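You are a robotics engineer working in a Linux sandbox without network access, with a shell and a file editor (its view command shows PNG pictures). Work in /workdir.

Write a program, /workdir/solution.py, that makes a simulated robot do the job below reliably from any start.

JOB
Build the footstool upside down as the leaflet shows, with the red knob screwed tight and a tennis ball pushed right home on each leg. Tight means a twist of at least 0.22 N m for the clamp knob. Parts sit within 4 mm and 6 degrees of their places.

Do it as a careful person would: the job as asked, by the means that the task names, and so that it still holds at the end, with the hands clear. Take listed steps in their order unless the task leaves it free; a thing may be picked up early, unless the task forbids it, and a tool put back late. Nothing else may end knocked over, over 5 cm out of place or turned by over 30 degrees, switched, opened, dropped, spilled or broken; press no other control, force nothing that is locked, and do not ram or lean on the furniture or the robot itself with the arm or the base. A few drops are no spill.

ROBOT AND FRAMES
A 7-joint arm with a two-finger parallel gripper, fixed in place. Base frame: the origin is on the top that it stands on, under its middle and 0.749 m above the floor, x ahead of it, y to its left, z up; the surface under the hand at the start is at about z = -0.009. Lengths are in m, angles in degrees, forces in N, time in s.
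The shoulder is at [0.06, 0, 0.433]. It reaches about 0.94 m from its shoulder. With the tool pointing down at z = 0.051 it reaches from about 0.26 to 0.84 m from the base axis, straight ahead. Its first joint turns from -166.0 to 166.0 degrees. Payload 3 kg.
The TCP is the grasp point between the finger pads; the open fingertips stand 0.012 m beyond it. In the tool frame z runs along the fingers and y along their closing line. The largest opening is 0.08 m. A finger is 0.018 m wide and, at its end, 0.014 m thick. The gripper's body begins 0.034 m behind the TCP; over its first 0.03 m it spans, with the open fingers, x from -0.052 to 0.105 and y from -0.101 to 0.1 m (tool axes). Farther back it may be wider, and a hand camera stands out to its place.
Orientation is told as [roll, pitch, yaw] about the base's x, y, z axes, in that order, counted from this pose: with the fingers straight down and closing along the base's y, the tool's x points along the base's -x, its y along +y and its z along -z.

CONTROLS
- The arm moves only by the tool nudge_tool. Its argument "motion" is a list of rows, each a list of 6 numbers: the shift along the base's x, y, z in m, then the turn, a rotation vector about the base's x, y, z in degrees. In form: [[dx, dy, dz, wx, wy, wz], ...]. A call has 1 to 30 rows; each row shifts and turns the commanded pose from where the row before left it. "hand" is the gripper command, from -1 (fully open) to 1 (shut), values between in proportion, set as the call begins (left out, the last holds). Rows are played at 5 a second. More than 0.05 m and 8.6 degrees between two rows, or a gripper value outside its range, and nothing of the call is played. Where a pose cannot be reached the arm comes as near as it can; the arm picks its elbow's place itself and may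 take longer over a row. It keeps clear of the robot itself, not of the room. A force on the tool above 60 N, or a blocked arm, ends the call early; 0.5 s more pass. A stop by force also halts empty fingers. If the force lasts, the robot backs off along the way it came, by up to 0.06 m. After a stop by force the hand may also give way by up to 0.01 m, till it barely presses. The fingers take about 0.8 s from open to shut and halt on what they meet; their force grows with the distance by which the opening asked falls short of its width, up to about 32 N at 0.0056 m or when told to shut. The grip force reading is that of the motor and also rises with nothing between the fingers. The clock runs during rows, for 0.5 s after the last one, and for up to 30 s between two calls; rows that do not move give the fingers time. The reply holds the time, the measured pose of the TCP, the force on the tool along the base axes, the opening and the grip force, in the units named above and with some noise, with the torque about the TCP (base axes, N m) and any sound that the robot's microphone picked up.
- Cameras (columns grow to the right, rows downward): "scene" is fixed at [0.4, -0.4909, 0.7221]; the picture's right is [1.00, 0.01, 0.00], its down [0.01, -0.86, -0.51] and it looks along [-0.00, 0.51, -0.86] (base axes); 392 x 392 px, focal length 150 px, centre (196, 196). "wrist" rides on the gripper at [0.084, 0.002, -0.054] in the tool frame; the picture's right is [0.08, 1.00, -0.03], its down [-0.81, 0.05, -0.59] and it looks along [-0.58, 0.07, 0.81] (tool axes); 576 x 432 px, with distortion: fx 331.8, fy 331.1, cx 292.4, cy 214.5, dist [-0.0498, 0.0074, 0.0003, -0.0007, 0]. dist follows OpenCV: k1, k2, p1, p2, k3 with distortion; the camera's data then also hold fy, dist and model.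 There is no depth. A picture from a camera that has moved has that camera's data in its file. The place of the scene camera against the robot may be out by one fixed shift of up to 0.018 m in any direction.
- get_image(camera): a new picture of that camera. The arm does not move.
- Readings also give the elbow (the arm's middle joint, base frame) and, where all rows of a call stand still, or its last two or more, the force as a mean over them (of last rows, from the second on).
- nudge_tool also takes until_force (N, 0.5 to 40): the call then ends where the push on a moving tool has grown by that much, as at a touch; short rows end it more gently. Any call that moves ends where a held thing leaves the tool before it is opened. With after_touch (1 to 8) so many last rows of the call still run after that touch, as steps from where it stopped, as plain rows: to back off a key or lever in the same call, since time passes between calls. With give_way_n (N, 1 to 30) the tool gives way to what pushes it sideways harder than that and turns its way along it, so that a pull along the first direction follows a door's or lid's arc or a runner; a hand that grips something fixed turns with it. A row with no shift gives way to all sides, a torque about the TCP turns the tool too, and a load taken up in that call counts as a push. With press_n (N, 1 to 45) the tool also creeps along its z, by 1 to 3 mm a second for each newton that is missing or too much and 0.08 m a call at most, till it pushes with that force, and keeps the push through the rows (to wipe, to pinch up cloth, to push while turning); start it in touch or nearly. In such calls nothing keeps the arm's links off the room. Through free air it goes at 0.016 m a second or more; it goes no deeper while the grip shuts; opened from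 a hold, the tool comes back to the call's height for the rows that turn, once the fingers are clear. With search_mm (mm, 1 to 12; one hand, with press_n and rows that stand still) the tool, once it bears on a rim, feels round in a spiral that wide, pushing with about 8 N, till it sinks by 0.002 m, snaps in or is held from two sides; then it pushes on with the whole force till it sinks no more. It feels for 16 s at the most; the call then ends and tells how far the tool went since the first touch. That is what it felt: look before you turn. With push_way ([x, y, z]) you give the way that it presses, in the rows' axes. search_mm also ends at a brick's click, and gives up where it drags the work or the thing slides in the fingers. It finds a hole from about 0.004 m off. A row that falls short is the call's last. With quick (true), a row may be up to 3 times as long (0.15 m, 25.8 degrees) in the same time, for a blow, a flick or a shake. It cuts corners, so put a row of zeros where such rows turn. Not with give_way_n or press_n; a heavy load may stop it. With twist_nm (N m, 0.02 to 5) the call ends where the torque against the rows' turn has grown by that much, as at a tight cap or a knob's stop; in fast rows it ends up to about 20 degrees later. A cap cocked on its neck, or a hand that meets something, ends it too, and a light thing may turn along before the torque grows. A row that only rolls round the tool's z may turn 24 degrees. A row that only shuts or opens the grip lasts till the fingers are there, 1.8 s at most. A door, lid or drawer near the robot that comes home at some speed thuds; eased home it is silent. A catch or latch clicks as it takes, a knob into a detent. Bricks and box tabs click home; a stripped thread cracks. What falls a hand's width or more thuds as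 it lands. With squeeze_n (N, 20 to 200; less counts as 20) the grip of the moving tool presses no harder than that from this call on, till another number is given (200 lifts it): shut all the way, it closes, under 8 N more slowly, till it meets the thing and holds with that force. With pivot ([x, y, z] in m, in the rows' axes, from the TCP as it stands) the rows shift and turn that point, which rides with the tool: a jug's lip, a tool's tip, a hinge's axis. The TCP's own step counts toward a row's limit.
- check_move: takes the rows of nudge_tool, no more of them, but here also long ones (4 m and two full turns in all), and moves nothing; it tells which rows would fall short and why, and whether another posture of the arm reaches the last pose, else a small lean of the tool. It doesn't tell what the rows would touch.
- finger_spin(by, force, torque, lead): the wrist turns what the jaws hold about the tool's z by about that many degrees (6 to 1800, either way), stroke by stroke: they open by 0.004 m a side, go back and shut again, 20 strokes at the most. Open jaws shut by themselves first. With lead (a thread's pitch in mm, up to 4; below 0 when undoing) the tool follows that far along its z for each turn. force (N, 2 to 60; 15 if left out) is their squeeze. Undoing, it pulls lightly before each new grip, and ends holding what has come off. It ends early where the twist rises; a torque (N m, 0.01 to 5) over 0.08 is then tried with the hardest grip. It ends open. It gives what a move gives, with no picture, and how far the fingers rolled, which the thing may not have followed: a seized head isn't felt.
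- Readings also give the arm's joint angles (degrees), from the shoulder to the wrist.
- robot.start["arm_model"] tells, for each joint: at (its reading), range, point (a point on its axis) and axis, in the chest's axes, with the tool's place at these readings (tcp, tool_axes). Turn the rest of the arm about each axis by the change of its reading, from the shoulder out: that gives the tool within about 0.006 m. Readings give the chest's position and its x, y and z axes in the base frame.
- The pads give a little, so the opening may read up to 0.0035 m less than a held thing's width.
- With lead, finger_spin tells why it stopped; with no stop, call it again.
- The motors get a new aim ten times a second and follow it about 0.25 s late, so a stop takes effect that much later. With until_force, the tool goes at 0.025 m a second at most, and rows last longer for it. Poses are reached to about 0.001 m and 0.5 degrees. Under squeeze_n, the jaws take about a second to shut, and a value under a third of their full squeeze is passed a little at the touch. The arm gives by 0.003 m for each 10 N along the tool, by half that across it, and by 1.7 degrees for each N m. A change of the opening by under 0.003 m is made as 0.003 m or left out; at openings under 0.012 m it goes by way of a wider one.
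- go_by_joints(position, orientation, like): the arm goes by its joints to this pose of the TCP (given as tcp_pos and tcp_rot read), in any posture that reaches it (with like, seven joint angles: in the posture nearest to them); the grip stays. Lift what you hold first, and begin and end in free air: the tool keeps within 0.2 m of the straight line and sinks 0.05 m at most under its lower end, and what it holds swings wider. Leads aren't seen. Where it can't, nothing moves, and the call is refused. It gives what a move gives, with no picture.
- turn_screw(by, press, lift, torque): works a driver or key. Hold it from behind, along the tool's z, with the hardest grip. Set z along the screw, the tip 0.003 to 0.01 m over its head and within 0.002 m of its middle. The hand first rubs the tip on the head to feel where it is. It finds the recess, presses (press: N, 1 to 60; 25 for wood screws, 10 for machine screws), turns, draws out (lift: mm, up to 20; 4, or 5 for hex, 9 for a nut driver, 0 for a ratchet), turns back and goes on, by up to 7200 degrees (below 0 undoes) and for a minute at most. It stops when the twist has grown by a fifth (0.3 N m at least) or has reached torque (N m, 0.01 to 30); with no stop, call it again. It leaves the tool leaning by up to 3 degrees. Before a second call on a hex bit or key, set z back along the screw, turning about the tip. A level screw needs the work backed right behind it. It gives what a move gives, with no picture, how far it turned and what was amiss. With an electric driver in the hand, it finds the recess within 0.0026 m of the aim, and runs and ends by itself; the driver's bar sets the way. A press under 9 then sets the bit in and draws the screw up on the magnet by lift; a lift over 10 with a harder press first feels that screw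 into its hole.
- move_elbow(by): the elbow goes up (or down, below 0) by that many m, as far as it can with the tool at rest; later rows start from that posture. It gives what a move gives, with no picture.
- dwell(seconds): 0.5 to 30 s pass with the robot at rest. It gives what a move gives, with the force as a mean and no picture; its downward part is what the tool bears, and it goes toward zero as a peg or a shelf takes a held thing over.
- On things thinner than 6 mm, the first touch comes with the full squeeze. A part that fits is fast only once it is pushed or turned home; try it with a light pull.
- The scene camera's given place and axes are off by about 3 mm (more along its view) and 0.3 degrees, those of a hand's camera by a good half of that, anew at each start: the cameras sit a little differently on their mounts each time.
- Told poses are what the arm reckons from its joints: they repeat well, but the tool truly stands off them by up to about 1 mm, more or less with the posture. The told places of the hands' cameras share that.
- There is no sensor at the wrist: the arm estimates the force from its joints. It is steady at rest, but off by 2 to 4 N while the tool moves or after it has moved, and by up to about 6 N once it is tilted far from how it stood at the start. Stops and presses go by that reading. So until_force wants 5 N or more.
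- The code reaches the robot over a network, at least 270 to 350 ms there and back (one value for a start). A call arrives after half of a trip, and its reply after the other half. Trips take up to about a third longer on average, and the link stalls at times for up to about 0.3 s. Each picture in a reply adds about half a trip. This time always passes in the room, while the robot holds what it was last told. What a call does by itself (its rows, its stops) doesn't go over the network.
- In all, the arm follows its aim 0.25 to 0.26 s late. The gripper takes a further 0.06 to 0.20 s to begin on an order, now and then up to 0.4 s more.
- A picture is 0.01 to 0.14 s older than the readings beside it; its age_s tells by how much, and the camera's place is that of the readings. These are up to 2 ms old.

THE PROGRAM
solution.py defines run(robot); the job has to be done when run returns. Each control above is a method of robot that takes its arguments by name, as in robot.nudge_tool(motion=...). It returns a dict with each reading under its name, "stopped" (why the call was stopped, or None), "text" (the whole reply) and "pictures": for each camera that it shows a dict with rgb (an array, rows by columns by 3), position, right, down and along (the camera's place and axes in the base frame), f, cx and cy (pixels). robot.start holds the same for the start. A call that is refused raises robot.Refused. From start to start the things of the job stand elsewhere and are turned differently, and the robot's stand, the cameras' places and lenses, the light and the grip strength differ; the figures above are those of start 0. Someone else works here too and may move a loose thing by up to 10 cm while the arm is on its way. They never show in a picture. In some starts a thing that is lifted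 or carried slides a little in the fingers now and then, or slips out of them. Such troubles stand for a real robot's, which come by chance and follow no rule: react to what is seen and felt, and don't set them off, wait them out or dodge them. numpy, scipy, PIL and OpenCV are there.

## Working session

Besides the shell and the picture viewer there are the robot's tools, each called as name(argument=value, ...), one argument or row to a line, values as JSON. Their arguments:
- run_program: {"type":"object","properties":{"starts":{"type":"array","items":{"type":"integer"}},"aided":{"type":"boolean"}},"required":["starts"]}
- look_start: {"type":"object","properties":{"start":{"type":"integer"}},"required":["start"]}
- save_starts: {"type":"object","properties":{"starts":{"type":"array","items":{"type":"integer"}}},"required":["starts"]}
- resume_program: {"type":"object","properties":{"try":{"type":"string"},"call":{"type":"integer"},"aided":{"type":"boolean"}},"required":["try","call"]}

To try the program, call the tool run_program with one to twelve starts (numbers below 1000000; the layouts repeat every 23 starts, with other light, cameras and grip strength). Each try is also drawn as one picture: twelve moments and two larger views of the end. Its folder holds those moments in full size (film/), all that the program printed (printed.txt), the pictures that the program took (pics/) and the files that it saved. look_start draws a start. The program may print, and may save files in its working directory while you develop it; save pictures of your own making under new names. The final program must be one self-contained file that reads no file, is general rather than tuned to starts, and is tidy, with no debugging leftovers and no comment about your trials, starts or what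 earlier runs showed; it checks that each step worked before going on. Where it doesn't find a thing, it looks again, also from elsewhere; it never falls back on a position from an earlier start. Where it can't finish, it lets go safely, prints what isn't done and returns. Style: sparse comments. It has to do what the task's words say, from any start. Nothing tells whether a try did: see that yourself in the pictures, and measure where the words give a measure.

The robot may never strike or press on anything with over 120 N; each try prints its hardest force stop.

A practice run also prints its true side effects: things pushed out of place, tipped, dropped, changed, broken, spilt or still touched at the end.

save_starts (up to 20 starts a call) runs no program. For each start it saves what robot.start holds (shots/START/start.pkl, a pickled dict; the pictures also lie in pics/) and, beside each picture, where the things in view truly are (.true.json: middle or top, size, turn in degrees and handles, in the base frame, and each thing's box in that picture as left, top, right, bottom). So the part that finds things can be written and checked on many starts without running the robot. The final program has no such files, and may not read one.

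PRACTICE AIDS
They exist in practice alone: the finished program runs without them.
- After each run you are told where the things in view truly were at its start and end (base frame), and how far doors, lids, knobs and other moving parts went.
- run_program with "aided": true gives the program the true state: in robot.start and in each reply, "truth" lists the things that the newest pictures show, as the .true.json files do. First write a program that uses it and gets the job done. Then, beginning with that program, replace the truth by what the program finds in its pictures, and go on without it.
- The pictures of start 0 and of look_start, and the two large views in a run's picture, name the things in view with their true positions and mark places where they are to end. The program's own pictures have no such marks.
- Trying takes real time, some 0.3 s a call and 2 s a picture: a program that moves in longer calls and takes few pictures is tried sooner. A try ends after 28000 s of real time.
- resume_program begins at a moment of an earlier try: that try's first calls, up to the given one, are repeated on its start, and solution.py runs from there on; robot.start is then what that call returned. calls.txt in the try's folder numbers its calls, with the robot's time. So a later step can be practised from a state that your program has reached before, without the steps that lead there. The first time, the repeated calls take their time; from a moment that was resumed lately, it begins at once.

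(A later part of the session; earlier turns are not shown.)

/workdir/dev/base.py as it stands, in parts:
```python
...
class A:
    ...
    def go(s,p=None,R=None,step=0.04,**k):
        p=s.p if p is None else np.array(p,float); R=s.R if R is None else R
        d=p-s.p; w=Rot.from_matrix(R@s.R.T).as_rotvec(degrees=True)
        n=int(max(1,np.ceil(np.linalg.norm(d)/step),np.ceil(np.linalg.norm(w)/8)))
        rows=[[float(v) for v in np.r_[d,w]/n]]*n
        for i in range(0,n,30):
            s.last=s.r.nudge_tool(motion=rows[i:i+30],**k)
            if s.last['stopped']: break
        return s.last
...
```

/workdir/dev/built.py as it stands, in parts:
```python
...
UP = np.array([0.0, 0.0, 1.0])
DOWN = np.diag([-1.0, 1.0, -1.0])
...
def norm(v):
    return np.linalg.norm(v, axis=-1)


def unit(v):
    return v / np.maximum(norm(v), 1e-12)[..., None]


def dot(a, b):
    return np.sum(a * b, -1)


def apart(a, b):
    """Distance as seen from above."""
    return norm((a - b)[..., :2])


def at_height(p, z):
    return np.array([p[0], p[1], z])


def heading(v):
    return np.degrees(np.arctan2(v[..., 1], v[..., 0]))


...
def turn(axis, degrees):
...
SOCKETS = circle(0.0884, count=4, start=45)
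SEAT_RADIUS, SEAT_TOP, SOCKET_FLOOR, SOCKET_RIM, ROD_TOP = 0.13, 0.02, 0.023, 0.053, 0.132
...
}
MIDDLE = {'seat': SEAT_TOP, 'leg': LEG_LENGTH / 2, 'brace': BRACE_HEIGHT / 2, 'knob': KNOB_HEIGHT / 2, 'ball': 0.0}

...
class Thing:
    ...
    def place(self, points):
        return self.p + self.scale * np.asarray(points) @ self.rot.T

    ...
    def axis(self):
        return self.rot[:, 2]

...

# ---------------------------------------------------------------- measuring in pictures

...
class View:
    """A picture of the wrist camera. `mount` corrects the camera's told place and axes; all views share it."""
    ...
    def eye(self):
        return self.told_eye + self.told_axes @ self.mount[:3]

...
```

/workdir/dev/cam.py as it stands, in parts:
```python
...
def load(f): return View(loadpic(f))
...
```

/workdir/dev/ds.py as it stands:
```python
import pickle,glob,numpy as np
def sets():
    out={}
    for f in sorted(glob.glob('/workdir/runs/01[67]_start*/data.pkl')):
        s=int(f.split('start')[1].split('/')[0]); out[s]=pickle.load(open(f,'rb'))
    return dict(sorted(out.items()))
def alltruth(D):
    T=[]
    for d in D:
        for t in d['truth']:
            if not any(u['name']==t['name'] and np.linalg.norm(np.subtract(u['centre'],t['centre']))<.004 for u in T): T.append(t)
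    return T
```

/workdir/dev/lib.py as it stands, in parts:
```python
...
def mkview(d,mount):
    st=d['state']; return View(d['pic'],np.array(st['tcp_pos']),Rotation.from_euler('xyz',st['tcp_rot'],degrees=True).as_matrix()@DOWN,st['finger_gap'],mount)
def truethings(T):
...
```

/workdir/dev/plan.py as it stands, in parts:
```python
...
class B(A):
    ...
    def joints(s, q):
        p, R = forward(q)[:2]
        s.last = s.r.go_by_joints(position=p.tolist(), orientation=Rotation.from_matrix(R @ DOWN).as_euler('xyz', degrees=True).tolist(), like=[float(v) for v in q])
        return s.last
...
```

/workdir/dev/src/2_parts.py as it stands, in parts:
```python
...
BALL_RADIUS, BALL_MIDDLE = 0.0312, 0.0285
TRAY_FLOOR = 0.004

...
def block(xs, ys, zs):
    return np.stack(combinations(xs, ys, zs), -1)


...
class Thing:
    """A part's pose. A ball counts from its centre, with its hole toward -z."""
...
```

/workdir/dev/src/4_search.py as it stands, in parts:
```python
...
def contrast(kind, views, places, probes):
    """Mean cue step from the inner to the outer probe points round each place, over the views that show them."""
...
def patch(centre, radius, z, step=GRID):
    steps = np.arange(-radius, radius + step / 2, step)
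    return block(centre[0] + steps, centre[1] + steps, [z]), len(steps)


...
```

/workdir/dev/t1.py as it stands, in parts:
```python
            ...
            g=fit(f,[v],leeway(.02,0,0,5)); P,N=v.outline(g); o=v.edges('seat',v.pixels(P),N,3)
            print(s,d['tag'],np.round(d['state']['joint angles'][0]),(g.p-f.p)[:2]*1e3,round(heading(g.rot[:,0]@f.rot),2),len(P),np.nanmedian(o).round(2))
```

View /workdir/tmp/a.png

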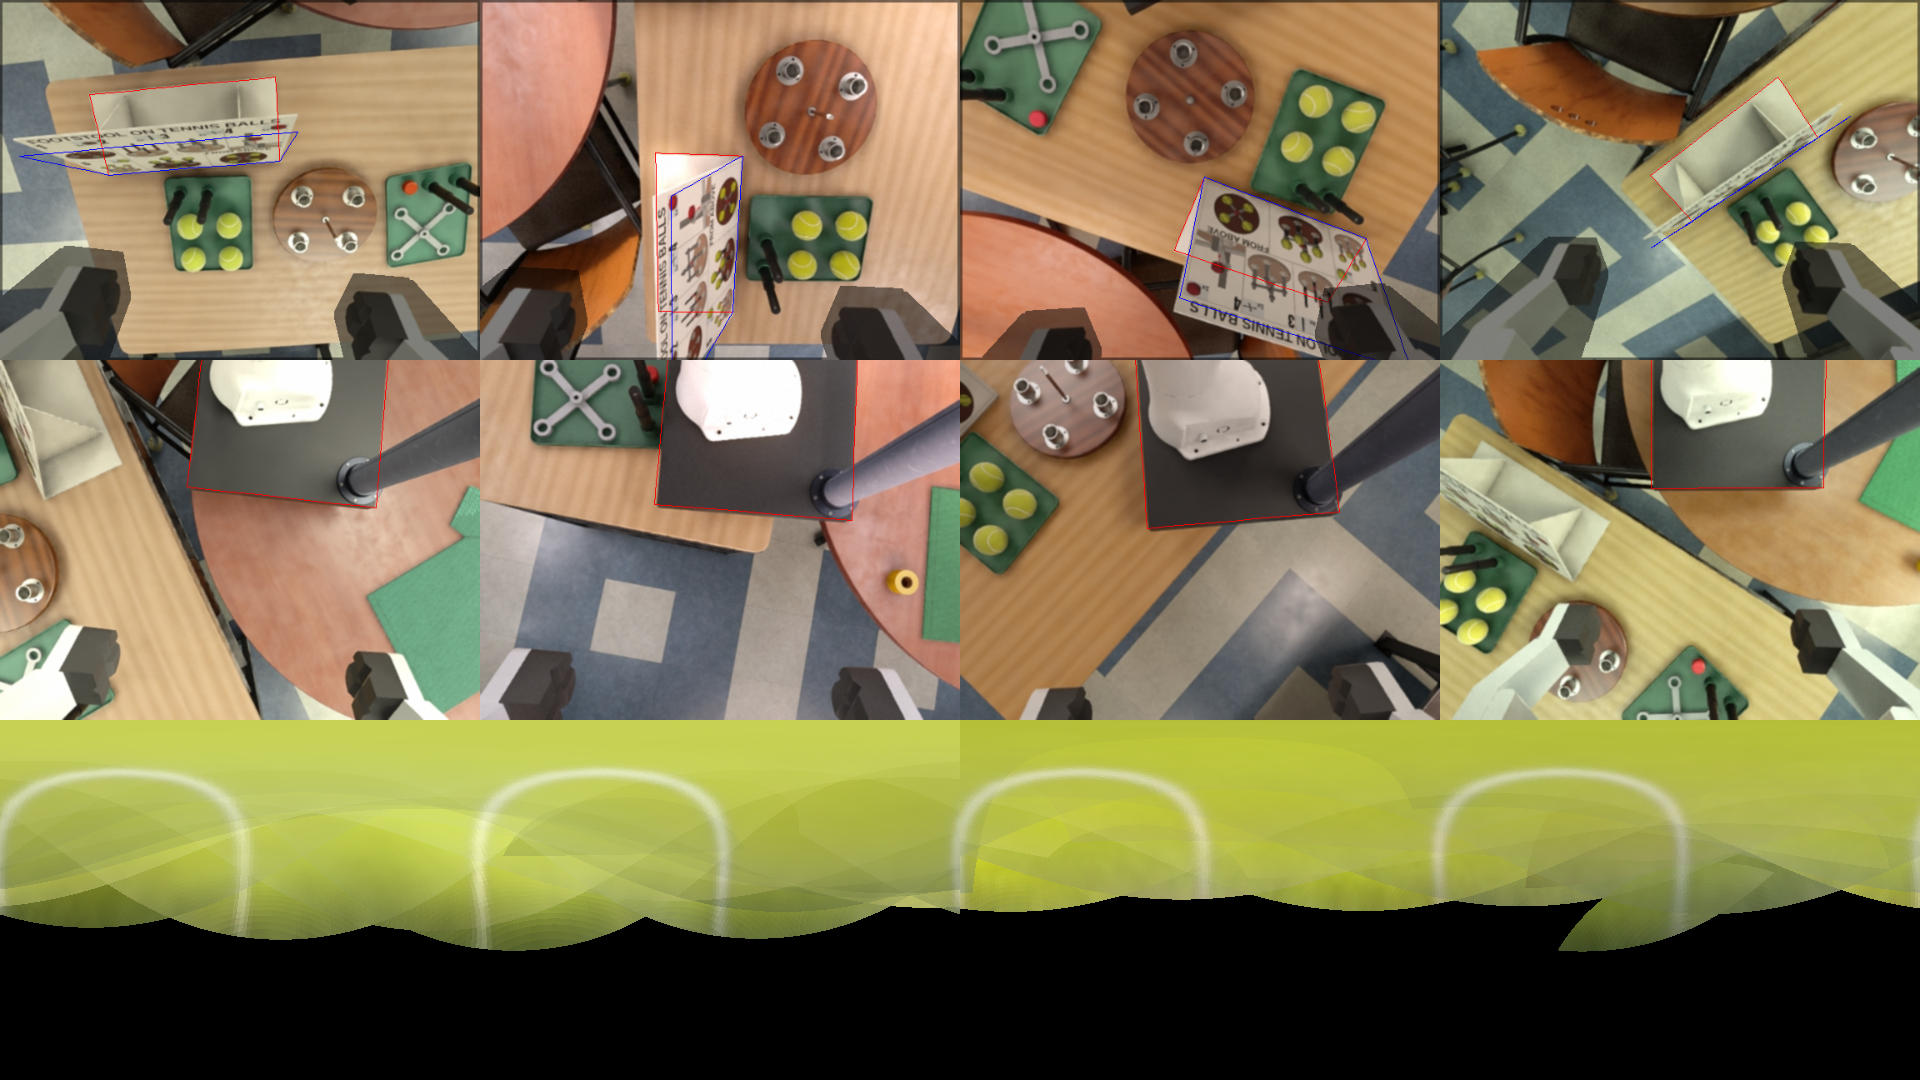

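```bash
cd /workdir/dev && cat >> src/4_search.py <<'E'


def find_leaflet(views, seat):
    """The leaflet is known by its colourless paper against the table round its foot."""
    edge = np.vstack([block(np.linspace(-0.8, 0.8, 6), [-1], [0]), block([-0.8, 0, 0.8], [1], [0]),
                      block([-1, 1], [-0.7, 0, 0.7], [0]), block([-1, 1], [-0.5], [0.3]), block([-1, 1], [0], [0.6]),
                      block([-1, 1], [0.45], [0.9])])
    outward = np.trunc(edge)

    def best(centre, radius, step, yaws):
        places = patch(centre, radius, seat.p[2], step)[0]
        places = places[apart(places, seat.p) > 0.2]
        rims = edge * LEAFLET + np.array([-0.015, 0.02])[:, None, None] * outward
        scores = np.array([contrast('leaflet', views, places, lambda _: rims @ turn(2, yaw).T) for yaw in yaws])
        i, j = np.unravel_index(scores.argmax(), scores.shape)
        return Thing('leaflet', places[j], turn(2, yaws[i]), support=scores[i, j])

    rough = best(seat.p, 0.5, 0.02, np.arange(0, 360, 8))
    return best(rough.p, 0.03, 0.006, heading(rough.rot[:, 0]) + np.arange(-8, 9, 2))
E
sed -i 's/^TRAY_FLOOR = 0.004/TRAY_FLOOR = 0.004\nLEAFLET = np.array([0.203, 0.093, 0.256])  # half width, half depth, height; it leans back toward +y/' src/2_parts.py
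cat > t6.py <<'E'
from lib import *
import time
S=sets(); M=pickle.load(open('mounts.pkl','rb'))
for s,D in S.items():
    V=[mkview(d,M[s][0]) for d in D if d['tag'] in('survey','steep')]; T=truethings(alltruth(D)); lf=[t for t in T if t.kind=='leaflet'][0]; se=[t for t in T if t.kind=='seat'][0]
    t0=time.time(); f=find_leaflet(V,se); print(s,(f.p-lf.p)@lf.rot*1e3,round(heading(f.rot[:,0]@lf.rot)),round(f.support,2),round(time.time()-t0,1))
E
python3 t6.py
```

```text
0 [ 5.28 -7.36  0.  ] 2 0.6 2.8
2 [3.02 2.62 0.  ] -3 0.54 2.7
3 [6.86 7.54 0.  ] 179 0.73 2.1
5 [ 88.15 -94.45   0.  ] 81 0.47 2.8
6 [ 3.64 -5.27  0.  ] -176 0.58 2.2
8 [ 97.91 -91.75   0.  ] 81 0.57 2.2
9 [ 5.4  -2.19  0.  ] -1 0.55 2.7
12 [8.87 3.23 0.  ] -2 0.74 2.0
14 [ 657.15 -129.97    0.  ] 76 0.59 2.8
16 [-8.24 -7.88  0.  ] 177 0.75 2.1
17 [8.06 9.75 0.  ] 180 0.73 2.0
19 [ 93.02 -95.19   0.  ] 81 0.47 2.6
21 [ 3.44 -1.07  0.  ] -179 0.74 1.9
```

```bash
cd /workdir/dev && python3 - <<'E'
s=open('src/4_search.py').read()
s=s[:s.index('def find_leaflet')]+'''def find_leaflet(views, seat, balls):
    """The leaflet faces the balls and the seat; it is known by its colourless paper against the table."""
    edge = np.vstack([block(np.linspace(-0.8, 0.8, 8), [-1], [0]), block([-0.8, 0, 0.8], [1], [0]),
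                      block([-1, 1], [-0.7, 0, 0.7], [0]), block([-1, 1], [-0.5], [0.3]), block([-1, 1], [0], [0.6])])
    rims = edge * LEAFLET + np.array([-0.015, 0.02])[:, None, None] * np.trunc(edge)

    def best(centre, radius, step, yaw):
        rot = turn(2, yaw)
        places = patch(centre, radius, seat.p[2], step)[0]
        to_seat, to_balls = (seat.p - places) @ rot, (balls - places) @ rot
        places = places[(to_seat[:, 1] < -0.12) & (to_balls[:, 1] < -0.12) & (np.abs(to_balls[:, 0]) < 0.15)]
        if not len(places):
            return Thing('leaflet', centre)
        score = contrast('leaflet', views, places, lambda sight: rims @ rot.T)
        return Thing('leaflet', places[score.argmax()], rot, support=score.max())

    rough = max((best(balls, 0.4, 0.014, yaw) for yaw in range(0, 360, 6)), key=lambda t: t.support)
    yaws = heading(rough.rot[:, 0]) + np.arange(-6, 7, 2)
    return max((best(rough.p, 0.02, 0.005, yaw) for yaw in yaws), key=lambda t: t.support)
'''
open('src/4_search.py','w').write(s)
E
sed -i 's/find_leaflet(V,se)/find_leaflet(V,se,np.mean([t.p for t in T if t.kind=="ball"],0))/' t6.py; python3 t6.py
```

```text
0 [  5.39 -11.97   0.  ] 0 0.67 1.2
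2 [-0.75 -5.62  0.  ] 1 0.55 1.1
3 [ 6.65 10.59  0.  ] 1 0.66 1.0
5 [ 2.52 -4.09  0.  ] 1 0.53 0.9
6 [ 6.54 -3.21  0.  ] -2 0.62 0.8
8 [-11.57  -0.16   0.  ] -3 0.44 0.6
9 [ 0.26 -4.5   0.  ] -3 0.6 1.0
12 [9.97 8.7  0.  ] 0 0.74 0.8
14 [ -1.23 -10.63   0.  ] 0 0.54 1.1
16 [5.1  0.73 0.  ] 1 0.76 0.8
17 [9.43 4.72 0.  ] 2 0.77 0.9
19 [9.15 0.32 0.  ] -1 0.56 0.8
21 [-0.51  6.99  0.  ] 1 0.71 0.8
```

```bash
cd /workdir/dev
cat > src/5_arm.py <<'E'
# ---------------------------------------------------------------- the arm's postures and ways

SHOULDER = np.array([0.06, 0.0, 0.433])
UPPER, CRANK, FORE, WRIST, TOOL = 0.316, 0.0825, 0.384, 0.088, 0.207
LIMITS = np.array([[-164, 164], [-99, 99], [-164, 164], [34, 174], [-164, 164], [-33, 179], [-209, 119]], float)
SWIVELS = np.array([0.0, 20, -20, 45, -45])
FINGERTIP, PALM, WIDE = 0.012, 0.034, 0.08


def forward(q):
    """TCP, tool axes, and the centres of balls that cover the forearm and the elbow."""
    upper = turn(2, q[..., 0]) @ turn(1, q[..., 1]) @ turn(2, q[..., 2])
    fore = upper @ turn(1, q[..., 3])
    hand = fore @ turn(2, q[..., 4]) @ turn(1, q[..., 5])
    elbow = SHOULDER + upper @ [CRANK, 0, UPPER]
    wrist = elbow + fore @ [-CRANK, 0, FORE]
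    links = [wrist - d * fore[..., 2] for d in (0, 0.2, 0.26, 0.32)]
    links += [wrist - d * fore[..., 2] + 0.07 * hand[..., 1] for d in (0, 0.07, 0.14)]
    links += [elbow + d * fore[..., 1] for d in (-0.05, 0.05)]
    return wrist + hand @ [-WRIST, 0, TOOL], hand @ turn(2, q[..., 6]), np.stack(links, -2)


def inverse(tcp, tool, swivel):
    """Joint angles for a pose, with the elbow swung sideways by `swivel`."""
    def angle(u, v, axis):
        return np.degrees(np.arctan2(dot(np.cross(u, v), axis), dot(u, v)))

    def link(own, other, length, side):
        lean = np.arccos((own ** 2 + reach ** 2 - other ** 2) / (2 * own * reach)) + np.arctan2(CRANK, length)
        return np.cos(lean) * line + side * np.sin(lean) * np.cross(line, hinge)

    z = tool[..., 2]
    hub = tcp - TOOL * z - SHOULDER
    a, b = np.hypot(UPPER, CRANK), np.hypot(FORE, CRANK)
    swivel = np.radians(swivel)[..., None]
    pin = unit(np.cross(z, np.cross(np.cross(UP, hub), z)))
    for _ in range(30):
        wrist = hub + WRIST * np.cross(pin, z)
        reach, line = np.clip(norm(wrist), 0.1, a + b - 1e-6)[..., None], unit(wrist)
        left = unit(np.cross(UP, line))
        hinge = np.cos(swivel) * left + np.sin(swivel) * np.cross(line, left)
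        fore = link(b, a, FORE, -1)
        square = unit(np.cross(fore, z))
        pin = unit(0.6 * pin + 0.4 * square * np.sign(dot(square, pin))[..., None])
    upper = link(a, b, UPPER, 1)
    first = unit(np.cross(UP, upper) + 1e-9 * hinge)
    first *= np.sign(dot(first, hinge))[..., None]
    return np.stack([angle(np.array([0.0, 1.0, 0.0]), first, UP), angle(UP, upper, first), angle(first, hinge, upper),
                     angle(upper, fore, hinge) % 360, angle(hinge, pin, fore), angle(fore, z, pin),
                     (angle(pin, tool[..., 1], z) + 225) % 360 - 225], -1)


def hand_shape(gap, held=None):
    """Balls (x, y, z, radius) in the tool frame that cover the hand and what it holds."""
    finger = ((0.007, 0.003, 0.009), (0.01, -0.012, 0.011), (0.014, -0.027, 0.013))
    balls = [(0, side * (gap / 2 + y), z, r) for side in (-1, 1) for y, z, r in finger]
    balls += [(x, y, -0.049, 0.015) for x in (-0.01, 0.01) for y in np.linspace(-0.087, 0.087, 9)]
    balls += [(0, y, -0.08, 0.032) for y in np.linspace(-0.075, 0.075, 5)]
    balls += [(0.093, 0, -0.068, 0.03), (0.065, 0, -0.1, 0.025)]
    balls += [(-0.035, y, -0.085, 0.025) for y in (-0.05, 0, 0.05)]
    balls += [(0, 0, z, 0.052) for z in (-0.13, -0.18, -0.24)]
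    for a, b, r in RODS[held.kind] if held else ():
        balls += [(*p, r) for p in held.place(np.linspace(a, b, 1 + int(norm(b - a) / 0.02)))]
    return np.array(balls)


def rod(a, b, radius):
    def distance(p):
        along = np.clip((p - a) @ (b - a) / max(dot(b - a, b - a), 1e-9), 0, 1)
        return norm(p - a - along[..., None] * (b - a)) - radius
    return distance


def box(centre, half, rot=np.eye(3)):
    def distance(p):
        d = np.abs((p - centre) @ rot) - half
        return norm(np.maximum(d, 0)) + np.minimum(d.max(-1), 0)
    return distance


def drum(top, radius):
    return lambda p: np.maximum(apart(p, top) - radius, p[..., 2] - top[2])


def solids(thing):
    """Distance functions of a thing as an obstacle."""
    if thing.kind == 'leaflet':
        return [box(thing.place([0, -0.019, 0.128]), [0.215, 0.01, 0.155], thing.rot @ turn(0, -30)),
                box(thing.place([0, 0.04, 0.08]), [0.18, 0.055, 0.08], thing.rot)]
    rods = [rod(thing.place(a), thing.place(b), r) for a, b, r in RODS[thing.kind]]
    return rods + [drum(thing.middle, SEAT_RADIUS * thing.scale)] * (thing.kind == 'seat')


STAND = [drum(at_height(SHOULDER, 0.5), 0.1), drum(np.array([-0.165, 0.175, 2.0]), 0.04),
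         box([-0.025, 0.04, 0.05], [0.178, 0.178, 0.05])]


def clearance(q, shape, obstacles):
    tcp, tool, links = forward(q)
    centres = np.concatenate([tcp[..., None, :] + shape[:, :3] @ np.swapaxes(tool, -1, -2), links], -2)
    radii = np.append(shape[:, 3], np.full(links.shape[-2], 0.06))
    return np.min([(distance(centres) - radii).min(-1) for distance in obstacles], 0)


def postures(ways, tools, shape, obstacles, now, room=0.0):
    """For each way (TCP places under one attitude) the cost of its best posture, and that posture at its first place."""
    tcp = ways[:, None] + np.zeros((len(SWIVELS), 1, 1))
    tool = np.broadcast_to(tools[:, None, None], tcp.shape + (3,))
    q = inverse(tcp, tool, SWIVELS[:, None])
    reached, turned, _ = forward(q)
    slack = np.minimum(q - LIMITS[:, 0], LIMITS[:, 1] - q).min((2, 3))
    ok = (norm(reached - tcp).max(2) < 5e-4) & (np.abs(turned - tool).max((2, 3, 4)) < 4e-3) & (slack > 1.5)
    ok &= np.abs(np.diff(q, axis=2)).max((2, 3), initial=0) < 45
    clear = np.full(ok.shape, -1.0)
    clear[ok] = clearance(q[ok], shape, obstacles).min(-1) - room
    cost = np.abs(SWIVELS) / 10 + np.maximum(12 - slack, 0) / 2 + np.maximum(0.02 - clear, 0) * 600
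    cost += np.abs(q[:, :, 0] - now).max(-1) / 100
    cost[clear < -0.002] = np.inf
    return cost.min(1), q[np.arange(len(q)), cost.argmin(1), 0]


def route(start, goal, shape, obstacles):
    """Postures to pass through: the direct way if it is clear, else the lowest detour that is."""
    def raised(q):
        high = np.array([heading(forward(q)[0] - SHOULDER), -5, 0, 115, 0, 70, q[6]])
        return [q - lift * np.eye(7)[1] for lift in (0, 7, 14, 26)] + [(q + high) / 2, high]

    def shortfall(a, b, at_a, at_b):
        share = np.linspace(0, 1, 40)
        wanted = np.minimum(0.025, np.minimum(at_a + 0.1 * share, at_b + 0.1 * (1 - share)))
        return max(0.0, np.max(wanted - clearance(a + share[:, None] * (b - a), shape, obstacles)))

    def stages(q):
        room = [clearance(via, shape, obstacles) - 0.004 for via in raised(q)]
        return [(via, at, i + 2000 * shortfall(q, via, room[0] - 0.1 * (i == 0), at))
                for i, (via, at) in enumerate(zip(raised(q), room))]

    ends = stages(goal)
    options = [(up + down + 2000 * shortfall(a, b, at_a, at_b), a, b)
               for a, at_a, up in stages(start) for b, at_b, down in ends]
    stops = [start, *min(options, key=lambda option: option[0])[1:], goal]
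    return [b for a, b in zip(stops, stops[1:]) if np.any(a != b)]


# ---------------------------------------------------------------- the robot

class Setback(Exception):
    """A step did not work; it may be tried again."""


class Arm:
    def __init__(self, robot):
        self.robot = robot
        self.mount = np.zeros(6)
        self.read(robot.start)
        first = View(robot.start['pictures']['wrist'], self.tcp, self.tool, self.gap, self.mount)
        self.camera = (first.eye - self.tcp) @ self.tool
        self.sight = unit(first.told_axes @ [0, -0.1, 1]) @ self.tool

    def read(self, reply):
        self.reply = reply
        self.tcp = np.array(reply['tcp_pos'], float)
        self.tool = Rotation.from_euler('xyz', reply['tcp_rot'], degrees=True).as_matrix() @ DOWN
        self.q = np.array(reply['joint angles'], float)
        self.gap = reply['finger_gap']

    def call(self, control, **arguments):
        """Returns why the call was stopped, if it was."""
        try:
            self.read(getattr(self.robot, control)(**arguments))
        except self.robot.Refused as refusal:
            raise Setback(f'{control} was refused: {refusal}') from refusal
        return self.reply['stopped']

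    def view(self):
        picture = self.robot.get_image(camera='wrist')['pictures']['wrist']
        return View(picture, self.tcp, self.tool, self.gap, self.mount)

    def move(self, tcp, tool=None, step=0.02, turn_step=6.0, **options):
        tool = self.tool if tool is None else tool
        way = np.append(tcp - self.tcp, Rotation.from_matrix(tool @ self.tool.T).as_rotvec(degrees=True))
        rows = int(np.clip(np.ceil(max(norm(way[:3]) / step, norm(way[3:]) / turn_step)), 1, 30))
        return self.call('nudge_tool', motion=[(way / rows).tolist()] * rows, **options)

    def settle(self, tcp, tool):
        for _ in range(3):
            if norm(tcp - self.tcp) < 0.0004 and np.abs(tool - self.tool).max() < 0.003:
                break
            self.move(tcp, tool)

    def hold_still(self, rows, **options):
        return self.call('nudge_tool', motion=[[0.0] * 6] * rows, **options)

    def open(self, gap):
        if abs(gap - self.gap) > 0.002:
            self.hold_still(1, hand=float(1 - 2 * min(gap, WIDE) / WIDE), squeeze_n=200)

    def shut(self, squeeze=200):
        self.hold_still(1, hand=1.0, squeeze_n=squeeze)

    def press(self, force, rows=8):
        return self.hold_still(rows, press_n=force, push_way=[0, 0, -1])

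    def go(self, q):
        tcp, tool, _ = forward(q)
        orientation = Rotation.from_matrix(tool @ DOWN).as_euler('xyz', degrees=True)
        return self.call('go_by_joints', position=tcp.tolist(), orientation=orientation.tolist(), like=q.tolist())
E
python3 - <<'E'
s=open('src/2_parts.py').read()
s=s.replace("MIDDLE = {","""# Round-ended rods (from, to, radius) that cover a part as an obstacle.
RODS = {
    'seat': [(s + UP * SEAT_TOP, s + UP * 0.042, 0.018) for s in SOCKETS] + [(UP * SEAT_TOP, UP * 0.128, 0.005)],
    'leg': [(UP * 0.01, UP * 0.144, 0.011)],
    'brace': [(1.06 * s + UP * 0.006, -1.06 * s + UP * 0.006, 0.011) for s in SOCKETS[:2]],
    'knob': [(UP * 0.012, UP * 0.012, 0.017)],
    'ball': [(UP * 0, UP * 0, 0.032)],
}
MIDDLE = {""",1) if 'RODS' not in s else s
open('src/2_parts.py','w').write(s)
E
grep -n "MIDDLE" src/2_parts.py; cat ../runs/013_start18/log.txt | cut -c1-200 | head -60
```

```text
8:BALL_RADIUS, BALL_MIDDLE = 0.0312, 0.0285
51:MIDDLE = {'seat': SEAT_TOP, 'leg': LEG_LENGTH / 2, 'brace': BRACE_HEIGHT / 2, 'knob': KNOB_HEIGHT / 2, 'ball': 0.0}
76:        return self.place(UP * MIDDLE[self.kind])
level t396.7 [0.5 0.0478 0.1415] [0.1 0.0 1.6] [-1.0 1.4 1.5] [-0.12 -0.29 -0.17] 0.049 0.2  
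grip t398.7 [0.5001 0.0478 0.1414] [0.1 0.0 1.6] [-1.8 1.8 0.7] [-1.01 -0.35 -0.16] 0.0314 46.5  
tw t399.7 [0.5001 0.0478 0.1414] [0.0 0.0 0.7] [0.0 -0.6 0.7] [0.74 -0.37 0.25] 0.0314 45.9  
tw t400.8 [0.5001 0.0478 0.1414] [0.0 0.0 -0.7] [0.0 -1.6 0.6] [-0.54 -0.29 -0.19] 0.0314 46.3  
tw t401.9 [0.5001 0.0478 0.1413] [0.0 0.0 -2.2] [0.5 0.6 0.1] [-0.8 -0.08 0.12] 0.0314 45.8  
tw t402.9 [0.5002 0.0478 0.1413] [-0.1 0.0 -3.6] [-0.6 1.6 -0.1] [0.55 -0.32 0.4] 0.0314 45.8  
[([0.5, 0.047, 0.125], -108.0, 0, [0.114, 0.137])] [([0.5, 0.047, 0.059], 172.0, 0, [-0.009, 0.126])]
tw t404.9 [0.5002 0.0478 0.1412] [-0.1 0.0 -8.2] [-1.1 -0.9 1.7] [0.72 -0.42 0.26] 0.0314 46.6  
tw t406.4 [0.5001 0.0478 0.1412] [-0.1 0.1 -12.5] [-1.3 0.0 1.2] [0.65 -0.59 0.38] 0.0314 45.5  
tw t407.9 [0.5001 0.0478 0.1411] [-0.2 0.1 -16.9] [-0.7 -1.3 2.3] [0.58 -0.56 0.34] 0.0314 45.9  
tw t409.3 [0.5001 0.0477 0.1411] [-0.3 0.1 -21.2] [-0.3 2.3 0.0] [0.25 -0.55 0.52] 0.0315 46.5  
[([0.5, 0.047, 0.125], -125.0, 0, [0.114, 0.137])] [([0.5, 0.047, 0.059], 172.0, 0, [-0.009, 0.126])]
open t411.5 [0.5001 0.0477 0.1417] [-0.3 0.1 -22.5] [-0.6 0.8 1.4] [-0.19 -0.28 -0.13] 0.0799 0.1  
via high 0.07159772446373358 0.07888038439650298
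at ball t424.8 [0.6068 0.2915 0.0284] [-0.3 0.3 0.0] [-1.5 1.3 2.5] [-0.24 -0.48 0.15] 0.0799 0.1  
grip t426.5 [0.6069 0.2916 0.0285] [-0.3 0.3 0.0] [-1.7 1.1 2.8] [-0.24 -0.48 0.16] 0.0602 45.7  
lift t428.6 [0.6074 0.2907 0.116] [0.0 0.2 0.0] [-2.0 1.5 -0.2] [-0.23 -0.37 0.03] 0.0602 45.5  
([0.607, 0.291, 0.114], 151.0, 1, [0.083, 0.145])
via high 0.07781869294133036 0.03799999999999995
over t438.5 [0.4285 -0.0061 0.2097] [0.1 0.0 0.0] [-0.3 1.1 0.5] [-0.05 -0.35 0.06] 0.06 43.9  
in t440.7 [0.4281 -0.0072 0.2007] [0.1 0.0 0.0] [-1.4 1.2 1.0] [-0.24 -0.4 -0.01] 0.06 44.2 row 4: the force on the tool changed by as much a 
0.2003 [-4.0, 1.3, 8.8] 0.0615 None
0.1924 [-1.3, 1.3, -0.2] 0.0621 None
0.1889 [-0.1, -0.1, 0.5] 0.0621 None
0.1848 [-2.5, -0.6, 1.7] 0.0621 None
0.181 [-0.6, 0.6, 2.2] 0.0621 None
0.1767 [-3.6, -0.6, 2.1] 0.0621 None
0.173 [-1.0, -0.4, 2.1] 0.0621 None
0.1689 [-4.1, -0.2, 2.3] 0.0621 None
0.1653 [-5.2, -1.5, 2.7] 0.0621 None
0.1613 [-4.8, -1.2, 2.8] 0.0621 None
0.1576 [-5.4, -0.5, 4.5] 0.0621 None
0.1534 [-1.7, 0.3, 1.4] 0.0621 None
0.152 [-3.0, 0.1, 10.5] 0.0621 None
0.1508 [-5.4, 0.0, 14.4] 0.0621 None
([0.428, -0.007, 0.148], 156.0, 0, [0.117, 0.178])
open t461.2 [0.4276 -0.0067 0.1507] [-0.5 0.0 0.0] [-0.5 0.0 2.8] [-0.13 -0.28 -0.07] 0.08 0.0  
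([0.427, -0.007, 0.148], 156.0, 0, [0.117, 0.178])
at ball t471.7 [0.6777 0.2219 0.0283] [0.0 0.1 0.0] [-1.6 -0.3 0.8] [0.06 -0.25 -0.17] 0.08 0.2  
grip t473.6 [0.6778 0.222 0.0284] [0.0 0.1 0.0] [-1.6 -0.3 0.9] [0.06 -0.24 -0.16] 0.0598 45.9  
lift t475.7 [0.6764 0.2218 0.1166] [0.0 0.1 0.0] [0.2 1.2 0.6] [-0.1 -0.23 -0.14] 0.0598 45.7  
([0.676, 0.222, 0.114], 127.0, 0, [0.083, 0.144])
via high 0.06886169408523993 0.03799999999999992
over t486.9 [0.5575 -0.0242 0.211] [0.0 -0.1 0.0] [-0.3 0.2 0.4] [-0.03 -0.26 -0.23] 0.0595 44.7  
in t489.1 [0.5576 -0.0244 0.2037] [0.0 -0.1 0.0] [-0.3 0.2 2.3] [-0.05 -0.08 0.06] 0.0595 44.4 row 4: the force on the tool changed by as much a 
press t492.9 [0.5576 -0.0243 0.1943] [0.0 -0.3 0.0] [-4.7 1.5 13.7] [-0.06 -0.25 -0.1] 0.0618 46.2  
press t496.8 [0.5582 -0.0244 0.1922] [0.0 -0.9 0.0] [-8.6 3.1 26.6] [-0.13 -0.37 -0.1] 0.0618 45.9  
press t500.7 [0.559 -0.0253 0.1895] [-0.1 -1.1 0.0] [-15.5 0.6 43.7] [-0.12 -0.43 0.03] 0.0618 46.5  
([0.559, -0.026, 0.186], 129.0, 5, [0.152, 0.22])
open t503.4 [0.5577 -0.0258 0.1888] [-0.1 -1.1 -0.1] [-1.1 3.1 1.6] [-0.41 -0.23 -0.21] 0.0798 0.1  
([0.556, -0.026, 0.149], 131.0, 1, [0.118, 0.18])
```

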